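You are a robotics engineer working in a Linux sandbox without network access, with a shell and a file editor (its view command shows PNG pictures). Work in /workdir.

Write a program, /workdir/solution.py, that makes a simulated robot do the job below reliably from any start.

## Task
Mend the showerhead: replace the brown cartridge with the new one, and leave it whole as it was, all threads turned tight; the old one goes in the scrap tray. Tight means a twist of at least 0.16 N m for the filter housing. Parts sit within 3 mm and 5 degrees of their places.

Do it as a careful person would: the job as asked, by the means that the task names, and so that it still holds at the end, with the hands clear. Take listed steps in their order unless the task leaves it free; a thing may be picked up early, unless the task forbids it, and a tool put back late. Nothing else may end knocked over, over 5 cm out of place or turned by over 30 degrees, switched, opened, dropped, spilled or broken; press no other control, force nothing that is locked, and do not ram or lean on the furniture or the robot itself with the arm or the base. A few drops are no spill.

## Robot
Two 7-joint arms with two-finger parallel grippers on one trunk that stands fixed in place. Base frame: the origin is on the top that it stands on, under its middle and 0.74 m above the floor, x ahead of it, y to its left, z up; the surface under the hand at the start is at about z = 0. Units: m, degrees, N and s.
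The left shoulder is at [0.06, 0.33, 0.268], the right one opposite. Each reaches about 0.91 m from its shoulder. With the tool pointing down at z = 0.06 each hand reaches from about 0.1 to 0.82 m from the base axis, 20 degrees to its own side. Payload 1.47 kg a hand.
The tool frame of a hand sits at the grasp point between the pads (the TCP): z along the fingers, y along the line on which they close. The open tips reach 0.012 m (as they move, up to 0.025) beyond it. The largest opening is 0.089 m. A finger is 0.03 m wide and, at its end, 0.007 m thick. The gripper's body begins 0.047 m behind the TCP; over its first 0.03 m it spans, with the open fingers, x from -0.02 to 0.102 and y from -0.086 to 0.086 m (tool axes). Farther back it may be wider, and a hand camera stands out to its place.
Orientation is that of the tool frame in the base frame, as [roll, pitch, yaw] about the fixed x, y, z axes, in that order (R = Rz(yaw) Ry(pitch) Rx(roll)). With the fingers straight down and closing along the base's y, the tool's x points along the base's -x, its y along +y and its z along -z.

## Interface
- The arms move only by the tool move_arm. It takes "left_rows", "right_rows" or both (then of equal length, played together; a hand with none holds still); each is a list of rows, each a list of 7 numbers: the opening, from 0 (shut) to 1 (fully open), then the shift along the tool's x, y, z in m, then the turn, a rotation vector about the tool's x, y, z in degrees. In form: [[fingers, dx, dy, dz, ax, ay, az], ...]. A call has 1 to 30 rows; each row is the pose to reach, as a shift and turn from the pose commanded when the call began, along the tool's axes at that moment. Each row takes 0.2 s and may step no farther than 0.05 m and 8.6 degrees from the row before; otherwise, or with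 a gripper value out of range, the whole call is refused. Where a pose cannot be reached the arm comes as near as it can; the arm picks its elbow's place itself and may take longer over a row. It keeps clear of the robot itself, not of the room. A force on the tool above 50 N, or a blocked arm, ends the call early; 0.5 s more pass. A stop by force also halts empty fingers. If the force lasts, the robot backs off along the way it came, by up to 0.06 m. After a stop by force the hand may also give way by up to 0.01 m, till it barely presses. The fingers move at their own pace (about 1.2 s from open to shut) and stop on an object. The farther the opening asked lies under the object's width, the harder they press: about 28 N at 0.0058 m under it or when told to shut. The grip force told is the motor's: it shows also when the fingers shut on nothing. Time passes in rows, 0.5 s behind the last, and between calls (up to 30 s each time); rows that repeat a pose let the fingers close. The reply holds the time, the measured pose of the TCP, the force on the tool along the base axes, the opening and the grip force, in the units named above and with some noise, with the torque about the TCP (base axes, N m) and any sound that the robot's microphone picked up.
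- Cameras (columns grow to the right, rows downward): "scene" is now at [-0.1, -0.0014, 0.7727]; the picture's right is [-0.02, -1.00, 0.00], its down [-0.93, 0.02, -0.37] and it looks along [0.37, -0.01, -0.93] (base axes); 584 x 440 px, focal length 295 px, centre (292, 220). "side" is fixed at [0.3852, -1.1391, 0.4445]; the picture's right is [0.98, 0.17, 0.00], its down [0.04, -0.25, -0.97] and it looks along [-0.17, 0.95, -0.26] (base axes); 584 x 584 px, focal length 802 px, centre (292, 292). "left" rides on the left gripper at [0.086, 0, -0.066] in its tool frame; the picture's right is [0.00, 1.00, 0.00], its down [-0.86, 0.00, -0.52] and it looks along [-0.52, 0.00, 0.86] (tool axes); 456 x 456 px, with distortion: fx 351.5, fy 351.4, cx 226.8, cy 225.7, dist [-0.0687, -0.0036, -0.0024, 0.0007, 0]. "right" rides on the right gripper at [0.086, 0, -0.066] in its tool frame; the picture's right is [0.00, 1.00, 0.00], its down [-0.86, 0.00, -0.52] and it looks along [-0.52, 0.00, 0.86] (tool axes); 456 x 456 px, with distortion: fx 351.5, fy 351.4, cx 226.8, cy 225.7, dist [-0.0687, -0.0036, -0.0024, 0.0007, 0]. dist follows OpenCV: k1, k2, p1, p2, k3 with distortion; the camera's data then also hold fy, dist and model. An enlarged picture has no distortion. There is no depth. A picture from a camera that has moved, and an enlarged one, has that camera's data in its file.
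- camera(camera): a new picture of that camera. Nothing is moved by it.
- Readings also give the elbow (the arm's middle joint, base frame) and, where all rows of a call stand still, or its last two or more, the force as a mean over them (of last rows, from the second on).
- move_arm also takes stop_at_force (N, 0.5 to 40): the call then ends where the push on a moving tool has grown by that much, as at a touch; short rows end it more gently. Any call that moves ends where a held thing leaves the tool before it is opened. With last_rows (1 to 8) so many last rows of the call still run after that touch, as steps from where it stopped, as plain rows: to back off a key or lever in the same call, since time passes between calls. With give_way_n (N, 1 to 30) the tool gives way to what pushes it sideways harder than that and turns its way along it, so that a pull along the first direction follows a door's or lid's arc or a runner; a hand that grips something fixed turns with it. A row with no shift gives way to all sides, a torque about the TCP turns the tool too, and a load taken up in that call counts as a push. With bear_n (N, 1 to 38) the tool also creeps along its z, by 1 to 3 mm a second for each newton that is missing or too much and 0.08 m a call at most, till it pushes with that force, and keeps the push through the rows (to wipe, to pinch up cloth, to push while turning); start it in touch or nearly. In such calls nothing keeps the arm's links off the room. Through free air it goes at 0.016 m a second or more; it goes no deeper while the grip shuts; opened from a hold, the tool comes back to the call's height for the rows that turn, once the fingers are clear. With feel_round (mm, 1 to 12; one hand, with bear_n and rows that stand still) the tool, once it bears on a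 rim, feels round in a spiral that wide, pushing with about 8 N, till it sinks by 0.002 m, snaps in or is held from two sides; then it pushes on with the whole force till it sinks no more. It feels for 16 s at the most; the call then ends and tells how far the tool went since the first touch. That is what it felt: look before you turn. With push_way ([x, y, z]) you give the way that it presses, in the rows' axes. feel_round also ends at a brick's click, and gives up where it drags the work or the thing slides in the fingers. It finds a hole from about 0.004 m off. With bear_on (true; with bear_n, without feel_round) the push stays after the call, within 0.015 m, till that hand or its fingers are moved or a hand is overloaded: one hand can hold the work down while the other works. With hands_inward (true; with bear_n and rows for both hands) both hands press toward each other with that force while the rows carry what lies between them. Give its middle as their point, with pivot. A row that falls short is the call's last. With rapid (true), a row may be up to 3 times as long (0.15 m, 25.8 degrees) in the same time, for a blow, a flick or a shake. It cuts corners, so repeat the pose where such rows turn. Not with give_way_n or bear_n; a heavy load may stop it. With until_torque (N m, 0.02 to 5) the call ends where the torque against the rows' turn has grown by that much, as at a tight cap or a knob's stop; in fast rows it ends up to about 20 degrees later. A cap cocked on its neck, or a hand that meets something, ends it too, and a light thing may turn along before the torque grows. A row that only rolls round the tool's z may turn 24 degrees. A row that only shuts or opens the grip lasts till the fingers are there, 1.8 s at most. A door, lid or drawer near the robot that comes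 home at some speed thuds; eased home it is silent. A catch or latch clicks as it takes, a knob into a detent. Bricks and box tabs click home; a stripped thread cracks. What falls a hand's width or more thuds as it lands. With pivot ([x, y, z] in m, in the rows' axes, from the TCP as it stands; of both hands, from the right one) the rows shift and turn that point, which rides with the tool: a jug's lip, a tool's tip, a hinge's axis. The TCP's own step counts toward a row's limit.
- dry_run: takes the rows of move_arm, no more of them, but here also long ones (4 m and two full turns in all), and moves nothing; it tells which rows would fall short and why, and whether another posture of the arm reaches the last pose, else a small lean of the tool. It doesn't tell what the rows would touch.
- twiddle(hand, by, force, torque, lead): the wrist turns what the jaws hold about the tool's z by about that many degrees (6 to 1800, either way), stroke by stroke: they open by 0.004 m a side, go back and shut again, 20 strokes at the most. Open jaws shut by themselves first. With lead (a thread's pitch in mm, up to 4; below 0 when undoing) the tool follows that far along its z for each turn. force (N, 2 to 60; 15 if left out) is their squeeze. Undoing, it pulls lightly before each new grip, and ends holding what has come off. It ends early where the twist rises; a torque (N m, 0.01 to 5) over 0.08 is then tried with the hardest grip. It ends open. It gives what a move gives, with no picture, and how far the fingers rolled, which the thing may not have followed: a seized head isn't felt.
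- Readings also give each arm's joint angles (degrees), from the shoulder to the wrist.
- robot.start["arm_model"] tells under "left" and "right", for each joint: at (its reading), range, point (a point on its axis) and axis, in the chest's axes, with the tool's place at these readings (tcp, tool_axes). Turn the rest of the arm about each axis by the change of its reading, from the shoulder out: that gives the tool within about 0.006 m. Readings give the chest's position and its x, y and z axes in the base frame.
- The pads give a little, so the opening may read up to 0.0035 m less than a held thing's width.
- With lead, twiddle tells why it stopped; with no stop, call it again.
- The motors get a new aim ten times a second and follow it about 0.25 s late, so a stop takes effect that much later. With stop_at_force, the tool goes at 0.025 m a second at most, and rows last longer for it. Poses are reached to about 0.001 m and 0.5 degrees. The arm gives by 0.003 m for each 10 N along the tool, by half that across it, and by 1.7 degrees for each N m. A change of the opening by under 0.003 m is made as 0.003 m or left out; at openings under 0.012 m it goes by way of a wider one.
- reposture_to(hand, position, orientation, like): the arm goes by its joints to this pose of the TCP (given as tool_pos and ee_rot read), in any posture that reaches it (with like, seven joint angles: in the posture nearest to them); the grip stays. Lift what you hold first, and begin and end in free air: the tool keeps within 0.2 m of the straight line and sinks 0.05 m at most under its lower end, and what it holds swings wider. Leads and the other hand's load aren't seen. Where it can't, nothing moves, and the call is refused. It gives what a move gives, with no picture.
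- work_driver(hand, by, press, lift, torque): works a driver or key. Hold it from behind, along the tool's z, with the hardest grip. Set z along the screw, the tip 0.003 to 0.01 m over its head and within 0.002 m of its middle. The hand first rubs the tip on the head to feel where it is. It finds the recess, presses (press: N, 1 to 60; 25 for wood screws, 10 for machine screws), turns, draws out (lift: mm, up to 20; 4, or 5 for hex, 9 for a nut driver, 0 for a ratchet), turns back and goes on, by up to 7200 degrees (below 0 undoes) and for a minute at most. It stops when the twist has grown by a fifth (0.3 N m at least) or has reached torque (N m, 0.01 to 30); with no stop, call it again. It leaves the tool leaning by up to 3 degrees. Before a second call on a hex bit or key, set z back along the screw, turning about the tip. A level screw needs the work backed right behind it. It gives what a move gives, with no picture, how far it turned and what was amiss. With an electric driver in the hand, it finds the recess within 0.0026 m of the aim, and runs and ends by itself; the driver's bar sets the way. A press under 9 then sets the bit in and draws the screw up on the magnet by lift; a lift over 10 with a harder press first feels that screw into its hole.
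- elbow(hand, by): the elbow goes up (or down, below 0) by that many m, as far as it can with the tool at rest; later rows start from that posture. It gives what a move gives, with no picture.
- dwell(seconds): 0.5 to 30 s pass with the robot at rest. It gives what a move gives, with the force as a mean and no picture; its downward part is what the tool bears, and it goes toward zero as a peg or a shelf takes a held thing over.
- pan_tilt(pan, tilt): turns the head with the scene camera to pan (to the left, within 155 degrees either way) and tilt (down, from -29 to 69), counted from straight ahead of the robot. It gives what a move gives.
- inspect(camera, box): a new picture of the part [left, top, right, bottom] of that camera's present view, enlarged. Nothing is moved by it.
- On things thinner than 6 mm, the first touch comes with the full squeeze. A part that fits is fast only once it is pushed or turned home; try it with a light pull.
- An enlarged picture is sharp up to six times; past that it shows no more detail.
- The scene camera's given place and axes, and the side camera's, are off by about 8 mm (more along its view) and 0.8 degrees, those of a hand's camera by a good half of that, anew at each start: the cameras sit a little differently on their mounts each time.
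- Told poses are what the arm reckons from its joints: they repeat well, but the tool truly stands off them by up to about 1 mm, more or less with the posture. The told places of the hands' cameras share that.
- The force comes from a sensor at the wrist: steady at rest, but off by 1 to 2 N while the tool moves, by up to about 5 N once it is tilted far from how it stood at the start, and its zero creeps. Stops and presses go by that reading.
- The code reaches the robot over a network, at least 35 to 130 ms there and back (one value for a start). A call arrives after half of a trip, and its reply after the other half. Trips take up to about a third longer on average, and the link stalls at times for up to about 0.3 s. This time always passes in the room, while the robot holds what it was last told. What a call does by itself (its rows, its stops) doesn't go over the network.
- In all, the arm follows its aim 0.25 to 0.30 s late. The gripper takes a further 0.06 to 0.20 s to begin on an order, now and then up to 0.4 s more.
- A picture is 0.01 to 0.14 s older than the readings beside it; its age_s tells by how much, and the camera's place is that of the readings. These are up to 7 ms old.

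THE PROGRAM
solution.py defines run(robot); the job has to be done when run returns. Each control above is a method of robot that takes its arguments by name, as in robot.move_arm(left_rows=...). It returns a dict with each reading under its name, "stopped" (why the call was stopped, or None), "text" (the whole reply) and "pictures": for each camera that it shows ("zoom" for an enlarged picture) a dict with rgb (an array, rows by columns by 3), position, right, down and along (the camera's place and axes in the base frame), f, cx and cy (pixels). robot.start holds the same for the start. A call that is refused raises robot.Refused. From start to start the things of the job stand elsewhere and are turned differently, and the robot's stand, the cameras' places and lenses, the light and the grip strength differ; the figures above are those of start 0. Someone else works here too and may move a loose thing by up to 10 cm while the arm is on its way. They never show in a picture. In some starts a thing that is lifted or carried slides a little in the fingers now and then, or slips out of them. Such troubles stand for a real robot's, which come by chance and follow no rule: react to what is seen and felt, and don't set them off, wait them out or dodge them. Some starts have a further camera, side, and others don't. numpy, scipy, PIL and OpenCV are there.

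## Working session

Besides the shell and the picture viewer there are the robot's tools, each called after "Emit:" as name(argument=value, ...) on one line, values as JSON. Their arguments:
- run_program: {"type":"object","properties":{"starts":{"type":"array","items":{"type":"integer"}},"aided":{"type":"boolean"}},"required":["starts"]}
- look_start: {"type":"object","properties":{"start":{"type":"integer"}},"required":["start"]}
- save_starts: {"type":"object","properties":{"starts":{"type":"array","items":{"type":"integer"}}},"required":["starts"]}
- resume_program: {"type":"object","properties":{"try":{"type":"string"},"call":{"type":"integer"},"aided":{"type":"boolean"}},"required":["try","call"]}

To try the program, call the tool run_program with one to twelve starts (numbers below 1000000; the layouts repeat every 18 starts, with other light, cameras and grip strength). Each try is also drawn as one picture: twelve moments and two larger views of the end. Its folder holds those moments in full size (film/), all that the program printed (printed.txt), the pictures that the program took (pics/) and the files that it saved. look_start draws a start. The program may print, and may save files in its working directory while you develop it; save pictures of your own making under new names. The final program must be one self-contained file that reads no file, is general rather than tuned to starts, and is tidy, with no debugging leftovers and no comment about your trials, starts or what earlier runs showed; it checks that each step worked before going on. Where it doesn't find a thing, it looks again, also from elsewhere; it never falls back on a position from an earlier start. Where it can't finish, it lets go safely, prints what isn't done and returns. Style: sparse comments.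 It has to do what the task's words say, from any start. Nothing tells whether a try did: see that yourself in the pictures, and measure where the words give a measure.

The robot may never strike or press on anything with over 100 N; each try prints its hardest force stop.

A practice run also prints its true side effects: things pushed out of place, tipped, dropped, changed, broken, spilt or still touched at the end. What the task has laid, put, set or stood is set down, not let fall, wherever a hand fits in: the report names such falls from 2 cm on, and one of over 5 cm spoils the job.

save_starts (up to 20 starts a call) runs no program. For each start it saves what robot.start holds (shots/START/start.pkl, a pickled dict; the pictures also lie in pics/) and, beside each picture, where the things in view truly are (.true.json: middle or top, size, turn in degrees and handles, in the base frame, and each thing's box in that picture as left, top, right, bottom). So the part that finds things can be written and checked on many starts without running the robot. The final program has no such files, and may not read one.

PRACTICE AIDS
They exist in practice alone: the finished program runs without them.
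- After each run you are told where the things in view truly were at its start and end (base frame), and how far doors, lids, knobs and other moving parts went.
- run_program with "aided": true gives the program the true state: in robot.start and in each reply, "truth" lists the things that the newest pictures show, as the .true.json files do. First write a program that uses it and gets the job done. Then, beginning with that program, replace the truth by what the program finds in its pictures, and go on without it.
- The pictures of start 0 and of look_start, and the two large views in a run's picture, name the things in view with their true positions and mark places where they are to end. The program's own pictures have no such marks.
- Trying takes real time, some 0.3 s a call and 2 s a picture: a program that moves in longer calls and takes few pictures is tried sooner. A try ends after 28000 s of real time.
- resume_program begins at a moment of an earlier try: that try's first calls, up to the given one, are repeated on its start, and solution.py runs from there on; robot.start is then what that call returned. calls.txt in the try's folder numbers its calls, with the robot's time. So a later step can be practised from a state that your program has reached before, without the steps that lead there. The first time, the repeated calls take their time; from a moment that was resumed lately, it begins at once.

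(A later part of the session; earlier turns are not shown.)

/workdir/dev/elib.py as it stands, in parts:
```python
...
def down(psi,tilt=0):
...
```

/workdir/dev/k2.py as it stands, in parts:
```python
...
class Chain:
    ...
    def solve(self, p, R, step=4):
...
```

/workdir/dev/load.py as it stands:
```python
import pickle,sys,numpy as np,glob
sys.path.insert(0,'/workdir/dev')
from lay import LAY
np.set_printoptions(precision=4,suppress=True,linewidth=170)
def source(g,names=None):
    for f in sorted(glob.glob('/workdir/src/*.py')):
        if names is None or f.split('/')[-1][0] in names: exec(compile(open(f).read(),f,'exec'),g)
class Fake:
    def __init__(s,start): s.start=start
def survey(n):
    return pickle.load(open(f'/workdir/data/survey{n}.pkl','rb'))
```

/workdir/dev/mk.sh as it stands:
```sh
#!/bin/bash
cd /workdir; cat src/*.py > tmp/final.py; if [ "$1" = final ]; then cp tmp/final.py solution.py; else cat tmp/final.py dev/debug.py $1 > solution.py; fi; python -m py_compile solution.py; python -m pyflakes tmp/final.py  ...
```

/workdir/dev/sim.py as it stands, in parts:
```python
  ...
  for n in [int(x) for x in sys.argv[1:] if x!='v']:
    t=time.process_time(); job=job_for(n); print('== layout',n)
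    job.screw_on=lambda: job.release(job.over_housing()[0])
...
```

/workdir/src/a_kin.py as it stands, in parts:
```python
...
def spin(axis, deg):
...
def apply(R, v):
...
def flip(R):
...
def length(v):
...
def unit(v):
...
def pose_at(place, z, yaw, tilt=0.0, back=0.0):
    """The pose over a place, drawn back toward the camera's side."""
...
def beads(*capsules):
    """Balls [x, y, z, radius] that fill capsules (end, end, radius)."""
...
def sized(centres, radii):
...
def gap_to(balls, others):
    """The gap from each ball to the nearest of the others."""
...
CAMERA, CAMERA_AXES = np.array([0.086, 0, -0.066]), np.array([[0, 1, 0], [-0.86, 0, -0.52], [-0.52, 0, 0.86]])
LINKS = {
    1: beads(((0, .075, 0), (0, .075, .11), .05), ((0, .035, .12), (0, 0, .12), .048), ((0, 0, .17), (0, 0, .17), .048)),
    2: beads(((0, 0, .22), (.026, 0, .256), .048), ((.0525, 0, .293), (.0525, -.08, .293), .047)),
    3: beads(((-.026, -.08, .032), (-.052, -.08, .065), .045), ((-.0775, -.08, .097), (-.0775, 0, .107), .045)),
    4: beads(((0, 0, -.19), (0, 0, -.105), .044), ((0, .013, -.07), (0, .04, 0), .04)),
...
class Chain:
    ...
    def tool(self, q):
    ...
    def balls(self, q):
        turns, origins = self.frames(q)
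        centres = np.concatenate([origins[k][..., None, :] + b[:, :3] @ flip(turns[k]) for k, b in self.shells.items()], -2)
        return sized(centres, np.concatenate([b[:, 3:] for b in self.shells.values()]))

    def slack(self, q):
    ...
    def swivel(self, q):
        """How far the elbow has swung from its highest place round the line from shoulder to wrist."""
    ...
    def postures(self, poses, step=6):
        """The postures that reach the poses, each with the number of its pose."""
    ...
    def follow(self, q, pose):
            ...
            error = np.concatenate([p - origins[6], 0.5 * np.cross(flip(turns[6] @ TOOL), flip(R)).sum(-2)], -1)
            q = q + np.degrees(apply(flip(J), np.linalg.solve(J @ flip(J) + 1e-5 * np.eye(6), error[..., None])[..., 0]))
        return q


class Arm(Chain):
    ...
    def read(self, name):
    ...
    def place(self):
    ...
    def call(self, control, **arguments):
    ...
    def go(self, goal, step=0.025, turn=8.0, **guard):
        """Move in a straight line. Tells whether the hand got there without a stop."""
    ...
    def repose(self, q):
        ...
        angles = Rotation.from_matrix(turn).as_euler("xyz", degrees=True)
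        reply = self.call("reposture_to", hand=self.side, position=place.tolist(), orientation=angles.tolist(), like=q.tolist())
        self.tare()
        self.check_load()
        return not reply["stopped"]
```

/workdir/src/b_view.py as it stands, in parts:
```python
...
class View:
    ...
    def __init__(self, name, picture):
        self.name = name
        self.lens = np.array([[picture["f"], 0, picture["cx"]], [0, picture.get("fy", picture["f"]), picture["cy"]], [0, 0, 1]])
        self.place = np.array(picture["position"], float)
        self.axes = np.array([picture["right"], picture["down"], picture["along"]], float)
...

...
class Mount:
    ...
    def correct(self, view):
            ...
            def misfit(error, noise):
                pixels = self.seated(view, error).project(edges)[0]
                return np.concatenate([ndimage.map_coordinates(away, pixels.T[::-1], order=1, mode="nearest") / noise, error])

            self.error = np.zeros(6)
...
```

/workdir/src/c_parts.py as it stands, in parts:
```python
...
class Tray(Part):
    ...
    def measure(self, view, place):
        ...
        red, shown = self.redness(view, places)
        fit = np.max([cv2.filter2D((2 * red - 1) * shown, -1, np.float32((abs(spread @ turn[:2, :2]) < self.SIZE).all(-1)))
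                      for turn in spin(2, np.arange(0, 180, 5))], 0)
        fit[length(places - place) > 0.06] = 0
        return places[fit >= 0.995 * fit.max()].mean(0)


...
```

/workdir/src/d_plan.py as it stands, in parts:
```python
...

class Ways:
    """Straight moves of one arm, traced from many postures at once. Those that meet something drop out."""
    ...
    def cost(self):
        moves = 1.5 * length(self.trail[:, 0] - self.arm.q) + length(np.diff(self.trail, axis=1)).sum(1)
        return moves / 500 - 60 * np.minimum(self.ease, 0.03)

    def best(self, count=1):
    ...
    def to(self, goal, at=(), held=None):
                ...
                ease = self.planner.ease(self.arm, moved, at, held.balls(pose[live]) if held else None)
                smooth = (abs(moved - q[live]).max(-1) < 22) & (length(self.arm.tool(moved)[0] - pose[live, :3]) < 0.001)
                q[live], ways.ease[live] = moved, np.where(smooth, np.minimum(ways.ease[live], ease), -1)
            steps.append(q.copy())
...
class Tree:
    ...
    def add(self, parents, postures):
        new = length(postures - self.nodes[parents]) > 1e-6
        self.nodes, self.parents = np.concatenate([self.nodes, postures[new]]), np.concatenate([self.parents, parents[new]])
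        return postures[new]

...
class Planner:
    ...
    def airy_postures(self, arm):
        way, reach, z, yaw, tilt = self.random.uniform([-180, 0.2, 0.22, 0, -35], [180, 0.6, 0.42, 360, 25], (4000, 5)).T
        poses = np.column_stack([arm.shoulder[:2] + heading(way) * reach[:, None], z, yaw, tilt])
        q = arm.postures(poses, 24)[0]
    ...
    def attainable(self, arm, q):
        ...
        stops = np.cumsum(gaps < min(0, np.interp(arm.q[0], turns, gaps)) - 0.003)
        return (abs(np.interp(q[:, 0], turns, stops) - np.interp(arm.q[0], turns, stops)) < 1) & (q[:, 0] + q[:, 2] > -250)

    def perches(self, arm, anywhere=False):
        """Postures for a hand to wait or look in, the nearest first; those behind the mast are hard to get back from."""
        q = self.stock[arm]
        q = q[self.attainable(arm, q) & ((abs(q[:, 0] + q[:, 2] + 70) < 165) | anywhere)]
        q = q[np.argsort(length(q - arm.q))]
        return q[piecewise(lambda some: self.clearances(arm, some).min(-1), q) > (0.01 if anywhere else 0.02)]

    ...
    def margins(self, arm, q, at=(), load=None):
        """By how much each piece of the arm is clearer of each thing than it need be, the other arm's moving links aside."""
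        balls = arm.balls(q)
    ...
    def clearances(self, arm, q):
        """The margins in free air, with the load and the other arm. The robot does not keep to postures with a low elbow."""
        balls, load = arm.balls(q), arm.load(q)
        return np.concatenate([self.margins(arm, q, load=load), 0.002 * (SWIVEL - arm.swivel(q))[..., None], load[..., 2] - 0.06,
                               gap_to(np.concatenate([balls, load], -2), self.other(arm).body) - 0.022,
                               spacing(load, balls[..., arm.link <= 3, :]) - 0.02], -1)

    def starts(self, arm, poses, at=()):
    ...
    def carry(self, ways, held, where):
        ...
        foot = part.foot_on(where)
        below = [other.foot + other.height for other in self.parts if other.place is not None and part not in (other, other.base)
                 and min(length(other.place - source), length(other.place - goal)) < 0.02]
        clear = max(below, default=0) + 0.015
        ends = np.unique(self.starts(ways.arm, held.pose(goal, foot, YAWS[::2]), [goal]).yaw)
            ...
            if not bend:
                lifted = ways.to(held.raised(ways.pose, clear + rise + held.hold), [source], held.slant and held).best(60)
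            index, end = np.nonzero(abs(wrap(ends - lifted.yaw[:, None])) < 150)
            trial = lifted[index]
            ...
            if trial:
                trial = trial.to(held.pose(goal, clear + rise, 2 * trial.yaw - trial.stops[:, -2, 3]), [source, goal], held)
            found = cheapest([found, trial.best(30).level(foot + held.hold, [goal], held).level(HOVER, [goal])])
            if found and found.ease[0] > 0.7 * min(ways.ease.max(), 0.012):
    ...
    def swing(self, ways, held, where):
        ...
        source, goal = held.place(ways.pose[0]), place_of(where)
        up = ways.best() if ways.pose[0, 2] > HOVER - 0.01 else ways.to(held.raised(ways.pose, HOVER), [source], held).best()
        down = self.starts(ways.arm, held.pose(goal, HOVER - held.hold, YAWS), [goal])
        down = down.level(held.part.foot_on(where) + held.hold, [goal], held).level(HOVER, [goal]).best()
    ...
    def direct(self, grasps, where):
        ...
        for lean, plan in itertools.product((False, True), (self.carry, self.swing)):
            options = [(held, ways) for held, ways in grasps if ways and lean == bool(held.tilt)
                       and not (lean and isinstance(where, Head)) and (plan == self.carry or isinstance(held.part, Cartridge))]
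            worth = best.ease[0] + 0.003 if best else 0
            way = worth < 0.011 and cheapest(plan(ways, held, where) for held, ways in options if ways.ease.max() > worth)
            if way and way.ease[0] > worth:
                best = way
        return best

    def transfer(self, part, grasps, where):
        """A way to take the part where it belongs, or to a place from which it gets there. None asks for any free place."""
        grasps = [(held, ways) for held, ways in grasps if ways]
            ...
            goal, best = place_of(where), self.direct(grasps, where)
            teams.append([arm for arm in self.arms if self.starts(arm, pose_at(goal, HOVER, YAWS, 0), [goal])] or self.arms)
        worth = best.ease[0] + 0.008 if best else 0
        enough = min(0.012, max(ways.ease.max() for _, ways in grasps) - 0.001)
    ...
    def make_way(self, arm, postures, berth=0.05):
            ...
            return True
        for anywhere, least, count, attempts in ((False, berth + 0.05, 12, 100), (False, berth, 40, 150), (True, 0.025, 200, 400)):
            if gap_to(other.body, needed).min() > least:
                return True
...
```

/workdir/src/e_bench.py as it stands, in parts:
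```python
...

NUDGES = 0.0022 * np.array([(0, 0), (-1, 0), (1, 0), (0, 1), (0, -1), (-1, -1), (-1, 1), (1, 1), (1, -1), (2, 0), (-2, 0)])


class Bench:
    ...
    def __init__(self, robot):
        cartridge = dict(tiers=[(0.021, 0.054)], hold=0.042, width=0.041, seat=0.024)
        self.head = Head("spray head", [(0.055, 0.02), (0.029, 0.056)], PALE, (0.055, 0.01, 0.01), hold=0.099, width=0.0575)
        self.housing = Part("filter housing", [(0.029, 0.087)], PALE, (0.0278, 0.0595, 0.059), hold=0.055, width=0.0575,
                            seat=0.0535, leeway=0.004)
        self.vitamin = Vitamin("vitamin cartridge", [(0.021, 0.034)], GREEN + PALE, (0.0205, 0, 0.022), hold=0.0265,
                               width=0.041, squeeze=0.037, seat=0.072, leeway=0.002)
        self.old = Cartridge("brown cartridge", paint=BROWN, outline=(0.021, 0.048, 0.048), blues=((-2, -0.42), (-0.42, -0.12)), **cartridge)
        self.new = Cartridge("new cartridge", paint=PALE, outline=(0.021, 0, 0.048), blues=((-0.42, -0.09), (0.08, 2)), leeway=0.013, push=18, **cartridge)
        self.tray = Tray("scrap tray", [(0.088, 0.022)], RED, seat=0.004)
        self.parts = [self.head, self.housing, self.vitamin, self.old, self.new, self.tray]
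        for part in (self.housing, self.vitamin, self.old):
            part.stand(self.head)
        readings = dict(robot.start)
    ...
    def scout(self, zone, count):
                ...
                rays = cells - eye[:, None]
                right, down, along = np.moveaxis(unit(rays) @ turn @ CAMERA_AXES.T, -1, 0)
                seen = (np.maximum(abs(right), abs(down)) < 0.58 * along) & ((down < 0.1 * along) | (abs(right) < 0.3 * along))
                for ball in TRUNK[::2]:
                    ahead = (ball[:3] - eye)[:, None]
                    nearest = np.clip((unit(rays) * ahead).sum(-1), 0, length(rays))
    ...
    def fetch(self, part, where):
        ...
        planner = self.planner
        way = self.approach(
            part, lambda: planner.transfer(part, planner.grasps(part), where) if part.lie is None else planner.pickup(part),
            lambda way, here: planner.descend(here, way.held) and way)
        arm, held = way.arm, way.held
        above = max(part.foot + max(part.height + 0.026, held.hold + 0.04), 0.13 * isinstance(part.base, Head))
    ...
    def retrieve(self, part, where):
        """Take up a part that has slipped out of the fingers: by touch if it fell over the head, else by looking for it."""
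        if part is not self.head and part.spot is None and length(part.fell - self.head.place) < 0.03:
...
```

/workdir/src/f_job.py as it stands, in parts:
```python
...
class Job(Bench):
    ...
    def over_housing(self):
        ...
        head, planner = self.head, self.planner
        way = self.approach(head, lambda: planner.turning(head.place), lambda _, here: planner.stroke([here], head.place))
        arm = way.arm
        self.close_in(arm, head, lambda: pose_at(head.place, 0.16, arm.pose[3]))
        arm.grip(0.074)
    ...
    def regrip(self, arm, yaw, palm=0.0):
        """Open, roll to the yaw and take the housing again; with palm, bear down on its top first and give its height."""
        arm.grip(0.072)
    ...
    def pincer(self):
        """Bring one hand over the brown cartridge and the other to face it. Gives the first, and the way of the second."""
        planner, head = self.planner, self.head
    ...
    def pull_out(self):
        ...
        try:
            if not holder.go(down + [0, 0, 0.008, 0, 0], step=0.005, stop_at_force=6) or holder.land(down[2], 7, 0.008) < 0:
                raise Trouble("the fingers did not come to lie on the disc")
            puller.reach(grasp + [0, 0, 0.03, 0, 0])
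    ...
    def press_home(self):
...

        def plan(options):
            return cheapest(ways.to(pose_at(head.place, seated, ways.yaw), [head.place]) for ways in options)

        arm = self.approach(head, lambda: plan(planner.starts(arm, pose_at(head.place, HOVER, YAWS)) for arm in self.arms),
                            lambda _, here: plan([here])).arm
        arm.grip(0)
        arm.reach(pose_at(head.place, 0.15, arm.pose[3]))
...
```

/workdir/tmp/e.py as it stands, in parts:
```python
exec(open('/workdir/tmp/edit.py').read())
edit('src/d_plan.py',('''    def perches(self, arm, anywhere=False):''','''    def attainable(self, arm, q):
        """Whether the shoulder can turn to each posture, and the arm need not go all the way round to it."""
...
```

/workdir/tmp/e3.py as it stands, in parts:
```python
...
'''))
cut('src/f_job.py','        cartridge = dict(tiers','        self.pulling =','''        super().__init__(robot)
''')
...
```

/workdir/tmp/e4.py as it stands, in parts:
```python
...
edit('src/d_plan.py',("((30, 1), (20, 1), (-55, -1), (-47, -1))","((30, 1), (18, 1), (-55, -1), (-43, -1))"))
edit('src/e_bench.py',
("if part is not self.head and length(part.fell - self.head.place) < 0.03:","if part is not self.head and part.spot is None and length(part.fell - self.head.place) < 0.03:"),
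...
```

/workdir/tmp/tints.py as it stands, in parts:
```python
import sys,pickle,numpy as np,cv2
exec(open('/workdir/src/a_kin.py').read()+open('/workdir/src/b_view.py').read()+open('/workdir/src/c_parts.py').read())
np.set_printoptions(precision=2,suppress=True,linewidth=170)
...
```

```bash
cd /workdir && python - <<'E'
exec(open('tmp/edit.py').read())
edit('src/a_kin.py',
('''    1: beads(((0, .075, 0), (0, .075, .11), .05), ((0, .035, .12), (0, 0, .12), .048), ((0, 0, .17), (0, 0, .17), .048)),
''','''    1: beads(((0, .075, 0), (0, .075, .11), .05), ((0, .035, .12), (0, 0, .12), .048),
             ((0, 0, .17), (0, 0, .17), .048)),
'''),
('''        centres = np.concatenate([origins[k][..., None, :] + b[:, :3] @ flip(turns[k]) for k, b in self.shells.items()], -2)
        return sized(centres, np.concatenate([b[:, 3:] for b in self.shells.values()]))
''','''        centres = [origins[k][..., None, :] + b[:, :3] @ flip(turns[k]) for k, b in self.shells.items()]
        return sized(np.concatenate(centres, -2), np.concatenate([b[:, 3:] for b in self.shells.values()]))
'''),
('''            q = q + np.degrees(apply(flip(J), np.linalg.solve(J @ flip(J) + 1e-5 * np.eye(6), error[..., None])[..., 0]))
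''','''            pull = np.linalg.solve(J @ flip(J) + 1e-5 * np.eye(6), error[..., None])[..., 0]
            q = q + np.degrees(apply(flip(J), pull))
'''),
('''        reply = self.call("reposture_to", hand=self.side, position=place.tolist(), orientation=angles.tolist(), like=q.tolist())
''','''        reply = self.call("reposture_to", hand=self.side, position=place.tolist(), orientation=angles.tolist(),
                          like=q.tolist())
'''))
edit('src/b_view.py',
('''        self.lens = np.array([[picture["f"], 0, picture["cx"]], [0, picture.get("fy", picture["f"]), picture["cy"]], [0, 0, 1]])
''','''        fx = picture["f"]
        self.lens = np.array([[fx, 0, picture["cx"]], [0, picture.get("fy", fx), picture["cy"]], [0, 0, 1]])
'''),
('''                return np.concatenate([ndimage.map_coordinates(away, pixels.T[::-1], order=1, mode="nearest") / noise, error])
''','''                offsets = ndimage.map_coordinates(away, pixels.T[::-1], order=1, mode="nearest")
                return np.concatenate([offsets / noise, error])
'''))
edit('src/c_parts.py',
('''        fit = np.max([cv2.filter2D((2 * red - 1) * shown, -1, np.float32((abs(spread @ turn[:2, :2]) < self.SIZE).all(-1)))
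                      for turn in spin(2, np.arange(0, 180, 5))], 0)
''','''        shapes = [(abs(spread @ turn[:2, :2]) < self.SIZE).all(-1) for turn in spin(2, np.arange(0, 180, 5))]
        fit = np.max([cv2.filter2D((2 * red - 1) * shown, -1, np.float32(shape)) for shape in shapes], 0)
'''))
edit('src/d_plan.py',
('''        return moves / 500 - 60 * np.minimum(self.ease, 0.03)
''','''        return moves / 500 - 60 * np.minimum(self.ease, 0.03) + 0.5 * bent_back(self.trail[:, 0])
'''),
('''class Ways:''','''def bent_back(q):
    """Whether the wrist is bent the awkward way, which is hard to get into and out of."""
    return q[..., 5] < 0


class Ways:'''),
('''                smooth = (abs(moved - q[live]).max(-1) < 22) & (length(self.arm.tool(moved)[0] - pose[live, :3]) < 0.001)
''','''                error = length(self.arm.tool(moved)[0] - pose[live, :3])
                smooth = (abs(moved - q[live]).max(-1) < 22) & (error < 0.001)
'''),
('''        self.nodes, self.parents = np.concatenate([self.nodes, postures[new]]), np.concatenate([self.parents, parents[new]])
''','''        self.nodes = np.concatenate([self.nodes, postures[new]])
        self.parents = np.concatenate([self.parents, parents[new]])
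'''),
('''        way, reach, z, yaw, tilt = self.random.uniform([-180, 0.2, 0.22, 0, -35], [180, 0.6, 0.42, 360, 25], (4000, 5)).T
''','''        bounds = [-180, 0.2, 0.22, 0, -35], [180, 0.6, 0.42, 360, 25]
        way, reach, z, yaw, tilt = self.random.uniform(*bounds, (4000, 5)).T
'''),
('''        return (abs(np.interp(q[:, 0], turns, stops) - np.interp(arm.q[0], turns, stops)) < 1) & (q[:, 0] + q[:, 2] > -250)
''','''        free = abs(np.interp(q[:, 0], turns, stops) - np.interp(arm.q[0], turns, stops)) < 1
        return free & (q[:, 0] + q[:, 2] > -250)
'''),
('''"""Postures for a hand to wait or look in, the nearest first; those behind the mast are hard to get back from."""''',
 '''"""Postures to wait or look in, the nearest first. Those behind the mast are hard to get back from."""'''),
('''        q = q[np.argsort(length(q - arm.q))]
''','''        q = q[np.argsort(length(q - arm.q) + 80 * bent_back(q))]
'''),
('''"""By how much each piece of the arm is clearer of each thing than it need be, the other arm's moving links aside."""''',
 '''"""By how much each piece of the arm is clearer of each thing than it need be, the other arm aside."""'''),
('''        """The margins in free air, with the load and the other arm. The robot does not keep to postures with a low elbow."""
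        balls, load = arm.balls(q), arm.load(q)
        return np.concatenate([self.margins(arm, q, load=load), 0.002 * (SWIVEL - arm.swivel(q))[..., None], load[..., 2] - 0.06,
                               gap_to(np.concatenate([balls, load], -2), self.other(arm).body) - 0.022,
                               spacing(load, balls[..., arm.link <= 3, :]) - 0.02], -1)
''','''        """The margins in free air, with the load and the other arm, and with the elbow kept high."""
        balls, load = arm.balls(q), arm.load(q)
        return np.concatenate([self.margins(arm, q, load=load), 0.002 * (SWIVEL - arm.swivel(q))[..., None],
                               gap_to(np.concatenate([balls, load], -2), self.other(arm).body) - 0.022,
                               load[..., 2] - 0.06, spacing(load, balls[..., arm.link <= 3, :]) - 0.02], -1)
'''),
('''        below = [other.foot + other.height for other in self.parts if other.place is not None and part not in (other, other.base)
''','''        below = [other.foot + other.height for other in self.parts
                 if other.place is not None and part not in (other, other.base)
'''),
('''                lifted = ways.to(held.raised(ways.pose, clear + rise + held.hold), [source], held.slant and held).best(60)
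''','''                raised = held.raised(ways.pose, clear + rise + held.hold)
                lifted = ways.to(raised, [source], held if held.slant else None).best(60)
'''),
('''                trial = trial.to(held.pose(goal, clear + rise, 2 * trial.yaw - trial.stops[:, -2, 3]), [source, goal], held)
''','''                over = held.pose(goal, clear + rise, 2 * trial.yaw - trial.stops[:, -2, 3])
                trial = trial.to(over, [source, goal], held)
'''),
('''        up = ways.best() if ways.pose[0, 2] > HOVER - 0.01 else ways.to(held.raised(ways.pose, HOVER), [source], held).best()
''','''        low = ways.pose[0, 2] < HOVER - 0.01
        up = (ways.to(held.raised(ways.pose, HOVER), [source], held) if low else ways).best()
'''),
('''            options = [(held, ways) for held, ways in grasps if ways and lean == bool(held.tilt)
                       and not (lean and isinstance(where, Head)) and (plan == self.carry or isinstance(held.part, Cartridge))]
            worth = best.ease[0] + 0.003 if best else 0
            way = worth < 0.011 and cheapest(plan(ways, held, where) for held, ways in options if ways.ease.max() > worth)
''','''            worth = best.ease[0] + 0.003 if best else 0
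            if worth >= 0.011 or lean and isinstance(where, Head):
                continue
            way = cheapest(plan(ways, held, where) for held, ways in grasps
                           if ways.ease.max(initial=0) > worth and lean == bool(held.tilt)
                           and (plan == self.carry or isinstance(held.part, Cartridge)))
'''),
('''"""A way to take the part where it belongs, or to a place from which it gets there. None asks for any free place."""''',
 '''"""A way to take the part where it belongs or to a stop on the way there. None asks for any free place."""'''),
('''            teams.append([arm for arm in self.arms if self.starts(arm, pose_at(goal, HOVER, YAWS, 0), [goal])] or self.arms)
''','''            above = pose_at(goal, HOVER, YAWS)
            teams.append([arm for arm in self.arms if self.starts(arm, above, [goal])] or self.arms)
'''),
('''        for anywhere, least, count, attempts in ((False, berth + 0.05, 12, 100), (False, berth, 40, 150), (True, 0.025, 200, 400)):
''','''        searches = (False, berth + 0.05, 12, 100), (False, berth, 40, 150), (True, 0.025, 200, 400)
        for anywhere, least, count, attempts in searches:
'''))
edit('src/e_bench.py',
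('''NUDGES = 0.0022 * np.array([(0, 0), (-1, 0), (1, 0), (0, 1), (0, -1), (-1, -1), (-1, 1), (1, 1), (1, -1), (2, 0), (-2, 0)])
''','''NUDGES = 0.0022 * np.array([(0, 0), (-1, 0), (1, 0), (0, 1), (0, -1),
                            (-1, -1), (-1, 1), (1, 1), (1, -1), (2, 0), (-2, 0)])
'''),
('''                right, down, along = np.moveaxis(unit(rays) @ turn @ CAMERA_AXES.T, -1, 0)
                seen = (np.maximum(abs(right), abs(down)) < 0.58 * along) & ((down < 0.1 * along) | (abs(right) < 0.3 * along))
''','''                right, down, along = np.moveaxis(unit(rays) @ turn @ CAMERA_AXES.T, -1, 0)
                past_fingers = (down < 0.1 * along) | (abs(right) < 0.3 * along)
                seen = (np.maximum(abs(right), abs(down)) < 0.58 * along) & past_fingers
'''),
('''        way = self.approach(
            part, lambda: planner.transfer(part, planner.grasps(part), where) if part.lie is None else planner.pickup(part),
            lambda way, here: planner.descend(here, way.held) and way)
''','''
        def plan():
            return planner.transfer(part, planner.grasps(part), where) if part.lie is None else planner.pickup(part)

        way = self.approach(part, plan, lambda way, here: planner.descend(here, way.held) and way)
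'''),
('''"""Take up a part that has slipped out of the fingers: by touch if it fell over the head, else by looking for it."""''',
 '''"""Take up a part that has slipped out of the fingers: by touch if it fell over the head, else by sight."""'''),
('tries=8','tries=10'))
cut('src/e_bench.py','        cartridge = dict(','        self.tray =','''        cartridge = dict(tiers=[(0.021, 0.054)], hold=0.042, width=0.041, seat=0.024)
        self.head = Head("spray head", [(0.055, 0.02), (0.029, 0.056)], PALE, (0.055, 0.01, 0.01),
                         hold=0.099, width=0.0575)
        self.housing = Part("filter housing", [(0.029, 0.087)], PALE, (0.0278, 0.0595, 0.059),
                            hold=0.055, width=0.0575, seat=0.0535, leeway=0.004)
        self.vitamin = Vitamin("vitamin cartridge", [(0.021, 0.034)], GREEN + PALE, (0.0205, 0, 0.022),
                               hold=0.0265, width=0.041, squeeze=0.037, seat=0.072, leeway=0.002)
        self.old = Cartridge("brown cartridge", paint=BROWN, outline=(0.021, 0.048, 0.048),
                             blues=((-2, -0.42), (-0.42, -0.12)), **cartridge)
        self.new = Cartridge("new cartridge", paint=PALE, outline=(0.021, 0, 0.048),
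                             blues=((-0.42, -0.09), (0.08, 2)), leeway=0.013, push=18, **cartridge)
''')
edit('src/f_job.py',
('''        way = self.approach(head, lambda: planner.turning(head.place), lambda _, here: planner.stroke([here], head.place))
''','''        way = self.approach(head, lambda: planner.turning(head.place),
                            lambda _, here: planner.stroke([here], head.place))
'''),
('''"""Open, roll to the yaw and take the housing again; with palm, bear down on its top first and give its height."""''',
 '''"""Open, roll to the yaw and take the housing again. With palm, bear on its top first and give its height."""'''),
('''"""Bring one hand over the brown cartridge and the other to face it. Gives the first, and the way of the second."""''',
 '''"""Bring one hand over the brown cartridge and the other to face it. Gives the first, and the second's way."""'''),
('''            if not holder.go(down + [0, 0, 0.008, 0, 0], step=0.005, stop_at_force=6) or holder.land(down[2], 7, 0.008) < 0:
''','''            free = holder.go(down + [0, 0, 0.008, 0, 0], step=0.005, stop_at_force=6)
            if not free or holder.land(down[2], 7, 0.008) < 0:
'''),
('''        def plan(options):
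            return cheapest(ways.to(pose_at(head.place, seated, ways.yaw), [head.place]) for ways in options)

        arm = self.approach(head, lambda: plan(planner.starts(arm, pose_at(head.place, HOVER, YAWS)) for arm in self.arms),
                            lambda _, here: plan([here])).arm
''','''        def down(ways):
            return ways.to(pose_at(head.place, seated, ways.yaw), [head.place])

        def plan():
            return cheapest(down(planner.starts(arm, pose_at(head.place, HOVER, YAWS))) for arm in self.arms)

        arm = self.approach(head, plan, lambda _, here: down(here)).arm
'''))
E
dev/mk.sh; awk 'length>120{print FILENAME":"FNR": "length}' src/*.py; (dev/simall.sh > tmp/all.txt 2>&1 &) ; sleep 575; cat tmp/all.txt
```

```text
1841 tmp/final.py
```

```bash
cd /workdir && sleep 45; while pgrep -f sim.py >/dev/null; do sleep 10; done; sleep 1; grep -v "route\|bench" tmp/all.txt | tr '\n' ' ' | sed 's/== layout/\n/g'; grep -c "None [0-9]" tmp/all.txt
```

```text
 0  transfer new cartridge ('left', ([ 0.04, -0.17]), 'tilt', 30, '', 'ease 0.015') 20.1s  done 63s 
 1  done 115s 
 2  done 100s 
 3  done 26s 
 4  done 46s 
 5  transfer new cartridge ('right', 'spray head', 'tilt', 0, 'swing', 'ease 0.004') 2.4s  transfer brown cartridge ('right', 'scrap tray', 'tilt', 15.0, 'swing', 'ease 0.003') 2.1s  done 67s 
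 6  done 33s 
 7  done 30s 
 8  transfer new cartridge ('right', ([ 0.04, -0.14]), 'tilt', 30, 'swing', 'ease 0.004') 20.5s  transfer filter housing ('right', ([-0.05, 0.16]), 'tilt', 0, '', 'ease 0.008') 21.0s  transfer new cartridge ('right', ([0.25, 0.19]), 'tilt', 30, '', 'ease 0.004') 14.0s  transfer new cartridge ('right', ([0.25, 0.19]), 'tilt', 30, '', 'ease 0.005') 6.0s  done 119s 
 9  done 41s 
 10  done 124s 
 11  done 28s 
 12  done 66s 
 13  done 92s 
 14  done 98s 
 15  done 115s 
 16  transfer new cartridge ('right', 'spray head', 'tilt', 0, '', 'ease 0.011') 8.2s  done 49s 
 17  done 34s 19
```

```bash
cd /workdir && cp -r src bak/src_049 && dev/mk.sh final && grep -c "practice\|truth\|pickle" solution.py
```

```text
1841 tmp/final.py
0
```

Emit:
run_program(starts=[200,201,202,203,204,205,206,207,208,209,210,211])

```text
start 200: the program ran to its end; ended at 951 s after 612 calls; force stops 0; side effects: none; picture: runs/049_start200/film.png
truly, at the start (base frame, m): spray head middle [0.155, 0.225, 0.028], turned -91.0 degrees; new cartridge middle [0.247, 0.025, 0.027], turned -167.0 degrees; filter housing middle [0.155, 0.225, 0.088], turned -91.0 degrees; scrap tray top [0.226, 0.478, 0.004], turned -87.0 degrees; leaflet middle [0.418, 0.227, 0.133], turned -89.0 degrees; pen pot middle [0.365, 0.53, 0.05], turned -97.0 degrees; scrap tray middle [0.226, 0.478, 0.011], turned -87.0 degrees
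truly, at the end (base frame, m): spray head middle [0.157, 0.225, 0.028], turned -80.0 degrees; new cartridge middle [0.157, 0.225, 0.051], turned 116.0 degrees; filter housing middle [0.157, 0.225, 0.088], turned 87.0 degrees; brown cartridge middle [0.226, 0.474, 0.031], turned 82.0 degrees; scrap tray top [0.226, 0.478, 0.004], turned -87.0 degrees; leaflet middle [0.418, 0.227, 0.133], turned -89.0 degrees; pen pot middle [0.585, 0.83, 0.05], turned -99.0 degrees; scrap tray middle [0.226, 0.478, 0.011], turned -87.0 degrees; pen pot middle [0.365, 0.53, 0.05], turned -97.0 degrees

start 201: the program ran to its end; ended at 749 s after 522 calls; force stops 0; side effects: none; picture: runs/049_start201/film.png
truly, at the start (base frame, m): spray head middle [0.109, -0.151, 0.028], turned -122.0 degrees; new cartridge middle [0.254, -0.403, 0.027], turned 122.0 degrees; filter housing middle [0.109, -0.151, 0.088], turned -122.0 degrees; scrap tray top [0.211, 0.051, 0.004], turned -57.0 degrees; pen pot middle [0.365, 0.03, 0.05], turned -97.0 degrees; leaflet middle [0.469, -0.258, 0.133], turned -96.0 degrees; scrap tray middle [0.211, 0.051, 0.011], turned -57.0 degrees; face tissues box middle [0.585, -0.83, 0.06], turned -81.0 degrees
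truly, at the end (base frame, m): spray head middle [0.111, -0.152, 0.028], turned -119.0 degrees; new cartridge middle [0.111, -0.152, 0.051], turned -32.0 degrees; filter housing middle [0.111, -0.152, 0.088], turned 118.0 degrees; brown cartridge middle [0.211, 0.051, 0.031], turned -84.0 degrees; scrap tray top [0.211, 0.051, 0.004], turned -57.0 degrees; leaflet middle [0.469, -0.258, 0.133], turned -96.0 degrees; scrap tray middle [0.211, 0.051, 0.011], turned -57.0 degrees; pen pot middle [0.365, 0.03, 0.05], turned -97.0 degrees; face tissues box middle [0.585, -0.83, 0.06], turned -81.0 degrees

start 202: the program ran to its end; ended at 895 s after 616 calls; force stops 0; side effects: none; picture: runs/049_start202/film.png
truly, at the start (base frame, m): spray head middle [0.198, 0.268, 0.028], turned -129.0 degrees; new cartridge middle [0.098, 0.121, 0.027], turned -39.0 degrees; filter housing middle [0.198, 0.268, 0.088], turned -129.0 degrees; scrap tray top [0.095, 0.516, 0.004], turned -79.0 degrees; pen pot middle [0.365, 0.53, 0.05], turned -97.0 degrees; leaflet middle [0.438, 0.2, 0.133], turned -82.0 degrees; scrap tray middle [0.095, 0.516, 0.011], turned -79.0 degrees; face tissues box middle [0.585, -0.33, 0.06], turned -81.0 degrees
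truly, at the end (base frame, m): spray head middle [0.197, 0.275, 0.028], turned 120.0 degrees; new cartridge middle [0.197, 0.276, 0.051], turned -135.0 degrees; filter housing middle [0.197, 0.275, 0.088], turned -95.0 degrees; brown cartridge middle [0.096, 0.519, 0.031], turned 74.0 degrees; scrap tray top [0.095, 0.516, 0.004], turned -79.0 degrees; pen pot middle [0.365, 0.53, 0.05], turned -97.0 degrees; leaflet middle [0.438, 0.2, 0.133], turned -82.0 degrees; pen pot middle [0.585, 0.83, 0.05], turned -99.0 degrees; scrap tray middle [0.095, 0.516, 0.011], turned -79.0 degrees

start 203: the program ran to its end; ended at 933 s after 648 calls; force stops 0; side effects: none; picture: runs/049_start203/film.png
truly, at the start (base frame, m): spray head middle [0.049, 0.172, 0.028], turned -120.0 degrees; new cartridge middle [0.154, 0.021, 0.027], turned -168.0 degrees; filter housing middle [0.049, 0.172, 0.088], turned -120.0 degrees; scrap tray top [0.29, 0.368, 0.004], turned -118.0 degrees; pen pot middle [0.421, 0.188, 0.05], turned -142.0 degrees; leaflet middle [0.283, -0.092, 0.133], turned -142.0 degrees; scrap tray middle [0.29, 0.368, 0.011], turned -118.0 degrees; pen pot middle [0.788, 0.244, 0.05], turned -144.0 degrees
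truly, at the end (base frame, m): spray head middle [0.05, 0.173, 0.028], turned -97.0 degrees; new cartridge middle [0.05, 0.172, 0.051], turned 6.0 degrees; filter housing middle [0.05, 0.173, 0.088], turned 47.0 degrees; brown cartridge middle [0.29, 0.369, 0.031], turned -1.0 degrees; scrap tray top [0.29, 0.368, 0.004], turned -118.0 degrees; pen pot middle [0.421, 0.188, 0.05], turned -142.0 degrees; leaflet middle [0.283, -0.092, 0.133], turned -142.0 degrees; scrap tray middle [0.29, 0.368, 0.011], turned -118.0 degrees; pen pot middle [0.788, 0.244, 0.05], turned -144.0 degrees

start 204: the program ran to its end; ended at 794 s after 556 calls; force stops 0; side effects: none; picture: runs/049_start204/film.png
truly, at the start (base frame, m): spray head middle [0.181, -0.111, 0.028], turned -30.0 degrees; new cartridge middle [0.183, -0.36, 0.027], turned -92.0 degrees; filter housing middle [0.181, -0.111, 0.088], turned -30.0 degrees; scrap tray top [0.125, 0.106, 0.004], turned -95.0 degrees; leaflet middle [0.471, -0.222, 0.133], turned -98.0 degrees; pen pot middle [0.365, 0.13, 0.05], turned -97.0 degrees; face tissues box middle [0.585, -0.73, 0.06], turned -81.0 degrees
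truly, at the end (base frame, m): spray head middle [0.183, -0.113, 0.028], turned -33.0 degrees; new cartridge middle [0.183, -0.113, 0.051], turned -84.0 degrees; filter housing middle [0.183, -0.113, 0.088], turned 130.0 degrees; brown cartridge middle [0.125, 0.107, 0.031], turned 168.0 degrees; scrap tray top [0.125, 0.106, 0.004], turned -95.0 degrees; leaflet middle [0.471, -0.222, 0.133], turned -98.0 degrees; scrap tray middle [0.125, 0.106, 0.011], turned -95.0 degrees; pen pot middle [0.365, 0.13, 0.05], turned -97.0 degrees
Trying again: the new cartridge has moved.

start 205: the program ran to its end; ended at 883 s after 617 calls; force stops 0; side effects: none; picture: runs/049_start205/film.png
truly, at the start (base frame, m): spray head middle [0.128, 0.04, 0.028], turned 108.0 degrees; new cartridge middle [0.046, 0.152, 0.027], turned -88.0 degrees; filter housing middle [0.128, 0.04, 0.088], turned 108.0 degrees; scrap tray top [0.079, -0.189, 0.004], turned 87.0 degrees; scrap tray middle [0.079, -0.189, 0.011], turned 87.0 degrees
truly, at the end (base frame, m): spray head middle [0.128, 0.039, 0.028], turned 114.0 degrees; new cartridge middle [0.128, 0.039, 0.051], turned -15.0 degrees; filter housing middle [0.128, 0.039, 0.088], turned -102.0 degrees; brown cartridge middle [0.079, -0.191, 0.031], turned -102.0 degrees; scrap tray top [0.079, -0.189, 0.004], turned 87.0 degrees; scrap tray middle [0.079, -0.189, 0.011], turned 87.0 degrees; leaflet middle [-0.184, 0.104, 0.133], turned 91.0 degrees; pen pot middle [-0.115, -0.18, 0.05], turned 83.0 degrees
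Trying again: the two hands did not get to the brown cartridge.

start 206: the program ran to its end; ended at 1075 s after 764 calls; force stops 0; side effects: none; picture: runs/049_start206/film.png
truly, at the start (base frame, m): spray head middle [0.112, 0.174, 0.028], turned -114.0 degrees; new cartridge middle [0.105, -0.004, 0.027], turned 172.0 degrees; filter housing middle [0.112, 0.174, 0.088], turned -114.0 degrees; scrap tray top [0.267, 0.385, 0.004], turned -138.0 degrees; leaflet middle [0.338, -0.031, 0.133], turned -128.0 degrees; pen pot middle [0.492, 0.258, 0.05], turned -142.0 degrees; scrap tray middle [0.267, 0.385, 0.011], turned -138.0 degrees
truly, at the end (base frame, m): spray head middle [0.114, 0.177, 0.028], turned -106.0 degrees; new cartridge middle [0.114, 0.177, 0.051], turned -84.0 degrees; filter housing middle [0.114, 0.177, 0.088], turned 63.0 degrees; brown cartridge middle [0.267, 0.387, 0.031], turned 171.0 degrees; scrap tray top [0.267, 0.385, 0.004], turned -138.0 degrees; leaflet middle [0.338, -0.031, 0.133], turned -128.0 degrees; pen pot middle [0.492, 0.258, 0.05], turned -142.0 degrees; scrap tray middle [0.267, 0.385, 0.011], turned -138.0 degrees

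start 207: the program ran to its end; ended at 851 s after 565 calls; force stops 0; side effects: none; picture: runs/049_start207/film.png
truly, at the start (base frame, m): spray head middle [0.157, -0.002, 0.028], turned 125.0 degrees; new cartridge middle [0.073, 0.169, 0.027], turned 23.0 degrees; filter housing middle [0.157, -0.002, 0.088], turned 125.0 degrees; scrap tray top [0.034, -0.188, 0.004], turned 90.0 degrees
truly, at the end (base frame, m): spray head middle [0.157, 0.001, 0.028], turned 126.0 degrees; new cartridge middle [0.157, 0.002, 0.051], turned -63.0 degrees; vitamin cartridge middle [0.157, 0.001, 0.084], turned 126.0 degrees; strainer middle [0.158, 0.001, 0.098], turned 126.0 degrees; filter housing middle [0.157, 0.001, 0.088], turned -87.0 degrees; brown cartridge middle [0.032, -0.188, 0.031], turned -134.0 degrees; scrap tray top [0.034, -0.188, 0.004], turned 90.0 degrees; scrap tray middle [0.034, -0.188, 0.011], turned 90.0 degrees; leaflet middle [-0.204, 0.083, 0.133], turned 86.0 degrees
Trying again: the brown cartridge slipped out of the fingers.
Trying again: the brown cartridge has moved.

start 208: the program ran to its end; ended at 1066 s after 744 calls; force stops 0; side effects: none; picture: runs/049_start208/film.png
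truly, at the start (base frame, m): spray head middle [0.187, 0.247, 0.028], turned -71.0 degrees; new cartridge middle [0.276, 0.002, 0.027], turned -178.0 degrees; filter housing middle [0.187, 0.247, 0.088], turned -71.0 degrees; scrap tray top [0.21, 0.478, 0.004], turned -102.0 degrees; pen pot middle [0.365, 0.53, 0.05], turned -97.0 degrees; scrap tray middle [0.21, 0.478, 0.011], turned -102.0 degrees; leaflet middle [0.475, 0.18, 0.133], turned -82.0 degrees
truly, at the end (base frame, m): spray head middle [0.196, 0.158, 0.028], turned -111.0 degrees; new cartridge middle [0.197, 0.157, 0.051], turned 149.0 degrees; filter housing middle [0.196, 0.158, 0.088], turned 121.0 degrees; brown cartridge middle [0.21, 0.478, 0.031], turned 115.0 degrees; scrap tray top [0.21, 0.478, 0.004], turned -102.0 degrees; leaflet middle [0.475, 0.18, 0.133], turned -82.0 degrees; scrap tray middle [0.21, 0.478, 0.011], turned -102.0 degrees; pen pot middle [0.365, 0.53, 0.05], turned -97.0 degrees
Trying again: the spray head slipped out of the fingers.

start 209: the program ran to its end; ended at 793 s after 534 calls; force stops 0; side effects: none; picture: runs/049_start209/film.png
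truly, at the start (base frame, m): spray head middle [0.161, -0.027, 0.028], turned -90.0 degrees; new cartridge middle [0.182, -0.245, 0.027], turned -173.0 degrees; filter housing middle [0.161, -0.027, 0.088], turned -90.0 degrees; scrap tray top [0.227, 0.148, 0.004], turned -90.0 degrees; pen pot middle [0.365, 0.13, 0.05], turned -97.0 degrees; leaflet middle [0.473, -0.22, 0.133], turned -108.0 degrees; scrap tray middle [0.227, 0.148, 0.011], turned -90.0 degrees
truly, at the end (base frame, m): spray head middle [0.163, -0.031, 0.028], turned -70.0 degrees; new cartridge middle [0.164, -0.03, 0.051], turned 165.0 degrees; filter housing middle [0.163, -0.031, 0.088], turned 43.0 degrees; brown cartridge middle [0.227, 0.147, 0.031], turned -24.0 degrees; scrap tray top [0.227, 0.148, 0.004], turned -90.0 degrees; scrap tray middle [0.227, 0.148, 0.011], turned -90.0 degrees; leaflet middle [0.473, -0.22, 0.133], turned -108.0 degrees; pen pot middle [0.365, 0.13, 0.05], turned -97.0 degrees
Trying again: the two hands did not get to the brown cartridge.

start 210: the program ran to its end; ended at 998 s after 640 calls; force stops 0; side effects: none; picture: runs/049_start210/film.png
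truly, at the start (base frame, m): spray head middle [0.123, 0.178, 0.028], turned -9.0 degrees; new cartridge middle [0.248, 0.201, 0.027], turned -72.0 degrees; filter housing middle [0.123, 0.178, 0.088], turned -9.0 degrees; scrap tray top [0.204, 0.461, 0.004], turned -130.0 degrees; leaflet middle [0.439, 0.206, 0.133], turned -97.0 degrees; pen pot middle [0.365, 0.53, 0.05], turned -97.0 degrees; scrap tray middle [0.204, 0.461, 0.011], turned -130.0 degrees
truly, at the end (base frame, m): spray head middle [0.125, 0.178, 0.028], turned 40.0 degrees; new cartridge middle [0.125, 0.178, 0.051], turned -17.0 degrees; vitamin cartridge middle [0.125, 0.178, 0.084], turned 15.0 degrees; strainer middle [0.124, 0.178, 0.098], turned 15.0 degrees; filter housing middle [0.125, 0.178, 0.088], turned 117.0 degrees; brown cartridge middle [0.201, 0.458, 0.031], turned -64.0 degrees; scrap tray top [0.204, 0.461, 0.004], turned -130.0 degrees; leaflet middle [0.439, 0.206, 0.133], turned -97.0 degrees; scrap tray middle [0.204, 0.461, 0.011], turned -130.0 degrees
Trying again: the left arm found no route.
Trying again: the left arm found no route.
Trying again: the left arm found no route.
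Trying again: the filter housing has moved.

start 211: the program ran to its end; ended at 941 s after 598 calls; force stops 0; side effects: none; picture: runs/049_start211/film.png
truly, at the start (base frame, m): spray head middle [0.195, -0.346, 0.028], turned -107.0 degrees; new cartridge middle [0.2, -0.459, 0.027], turned -6.0 degrees; filter housing middle [0.195, -0.346, 0.088], turned -107.0 degrees; scrap tray top [0.136, -0.121, 0.004], turned 12.0 degrees; pen pot middle [0.365, 0.03, 0.05], turned -97.0 degrees; leaflet middle [0.459, -0.3, 0.133], turned -107.0 degrees; scrap tray middle [0.136, -0.121, 0.011], turned 12.0 degrees
truly, at the end (base frame, m): spray head middle [0.193, -0.345, 0.028], turned -101.0 degrees; new cartridge middle [0.193, -0.345, 0.051], turned -24.0 degrees; filter housing middle [0.193, -0.345, 0.088], turned 79.0 degrees; brown cartridge middle [0.135, -0.119, 0.031], turned 157.0 degrees; scrap tray top [0.136, -0.121, 0.004], turned 12.0 degrees; leaflet middle [0.459, -0.3, 0.133], turned -107.0 degrees; scrap tray middle [0.136, -0.121, 0.011], turned 12.0 degrees; face tissues box middle [0.585, -0.83, 0.06], turned -81.0 degrees
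```

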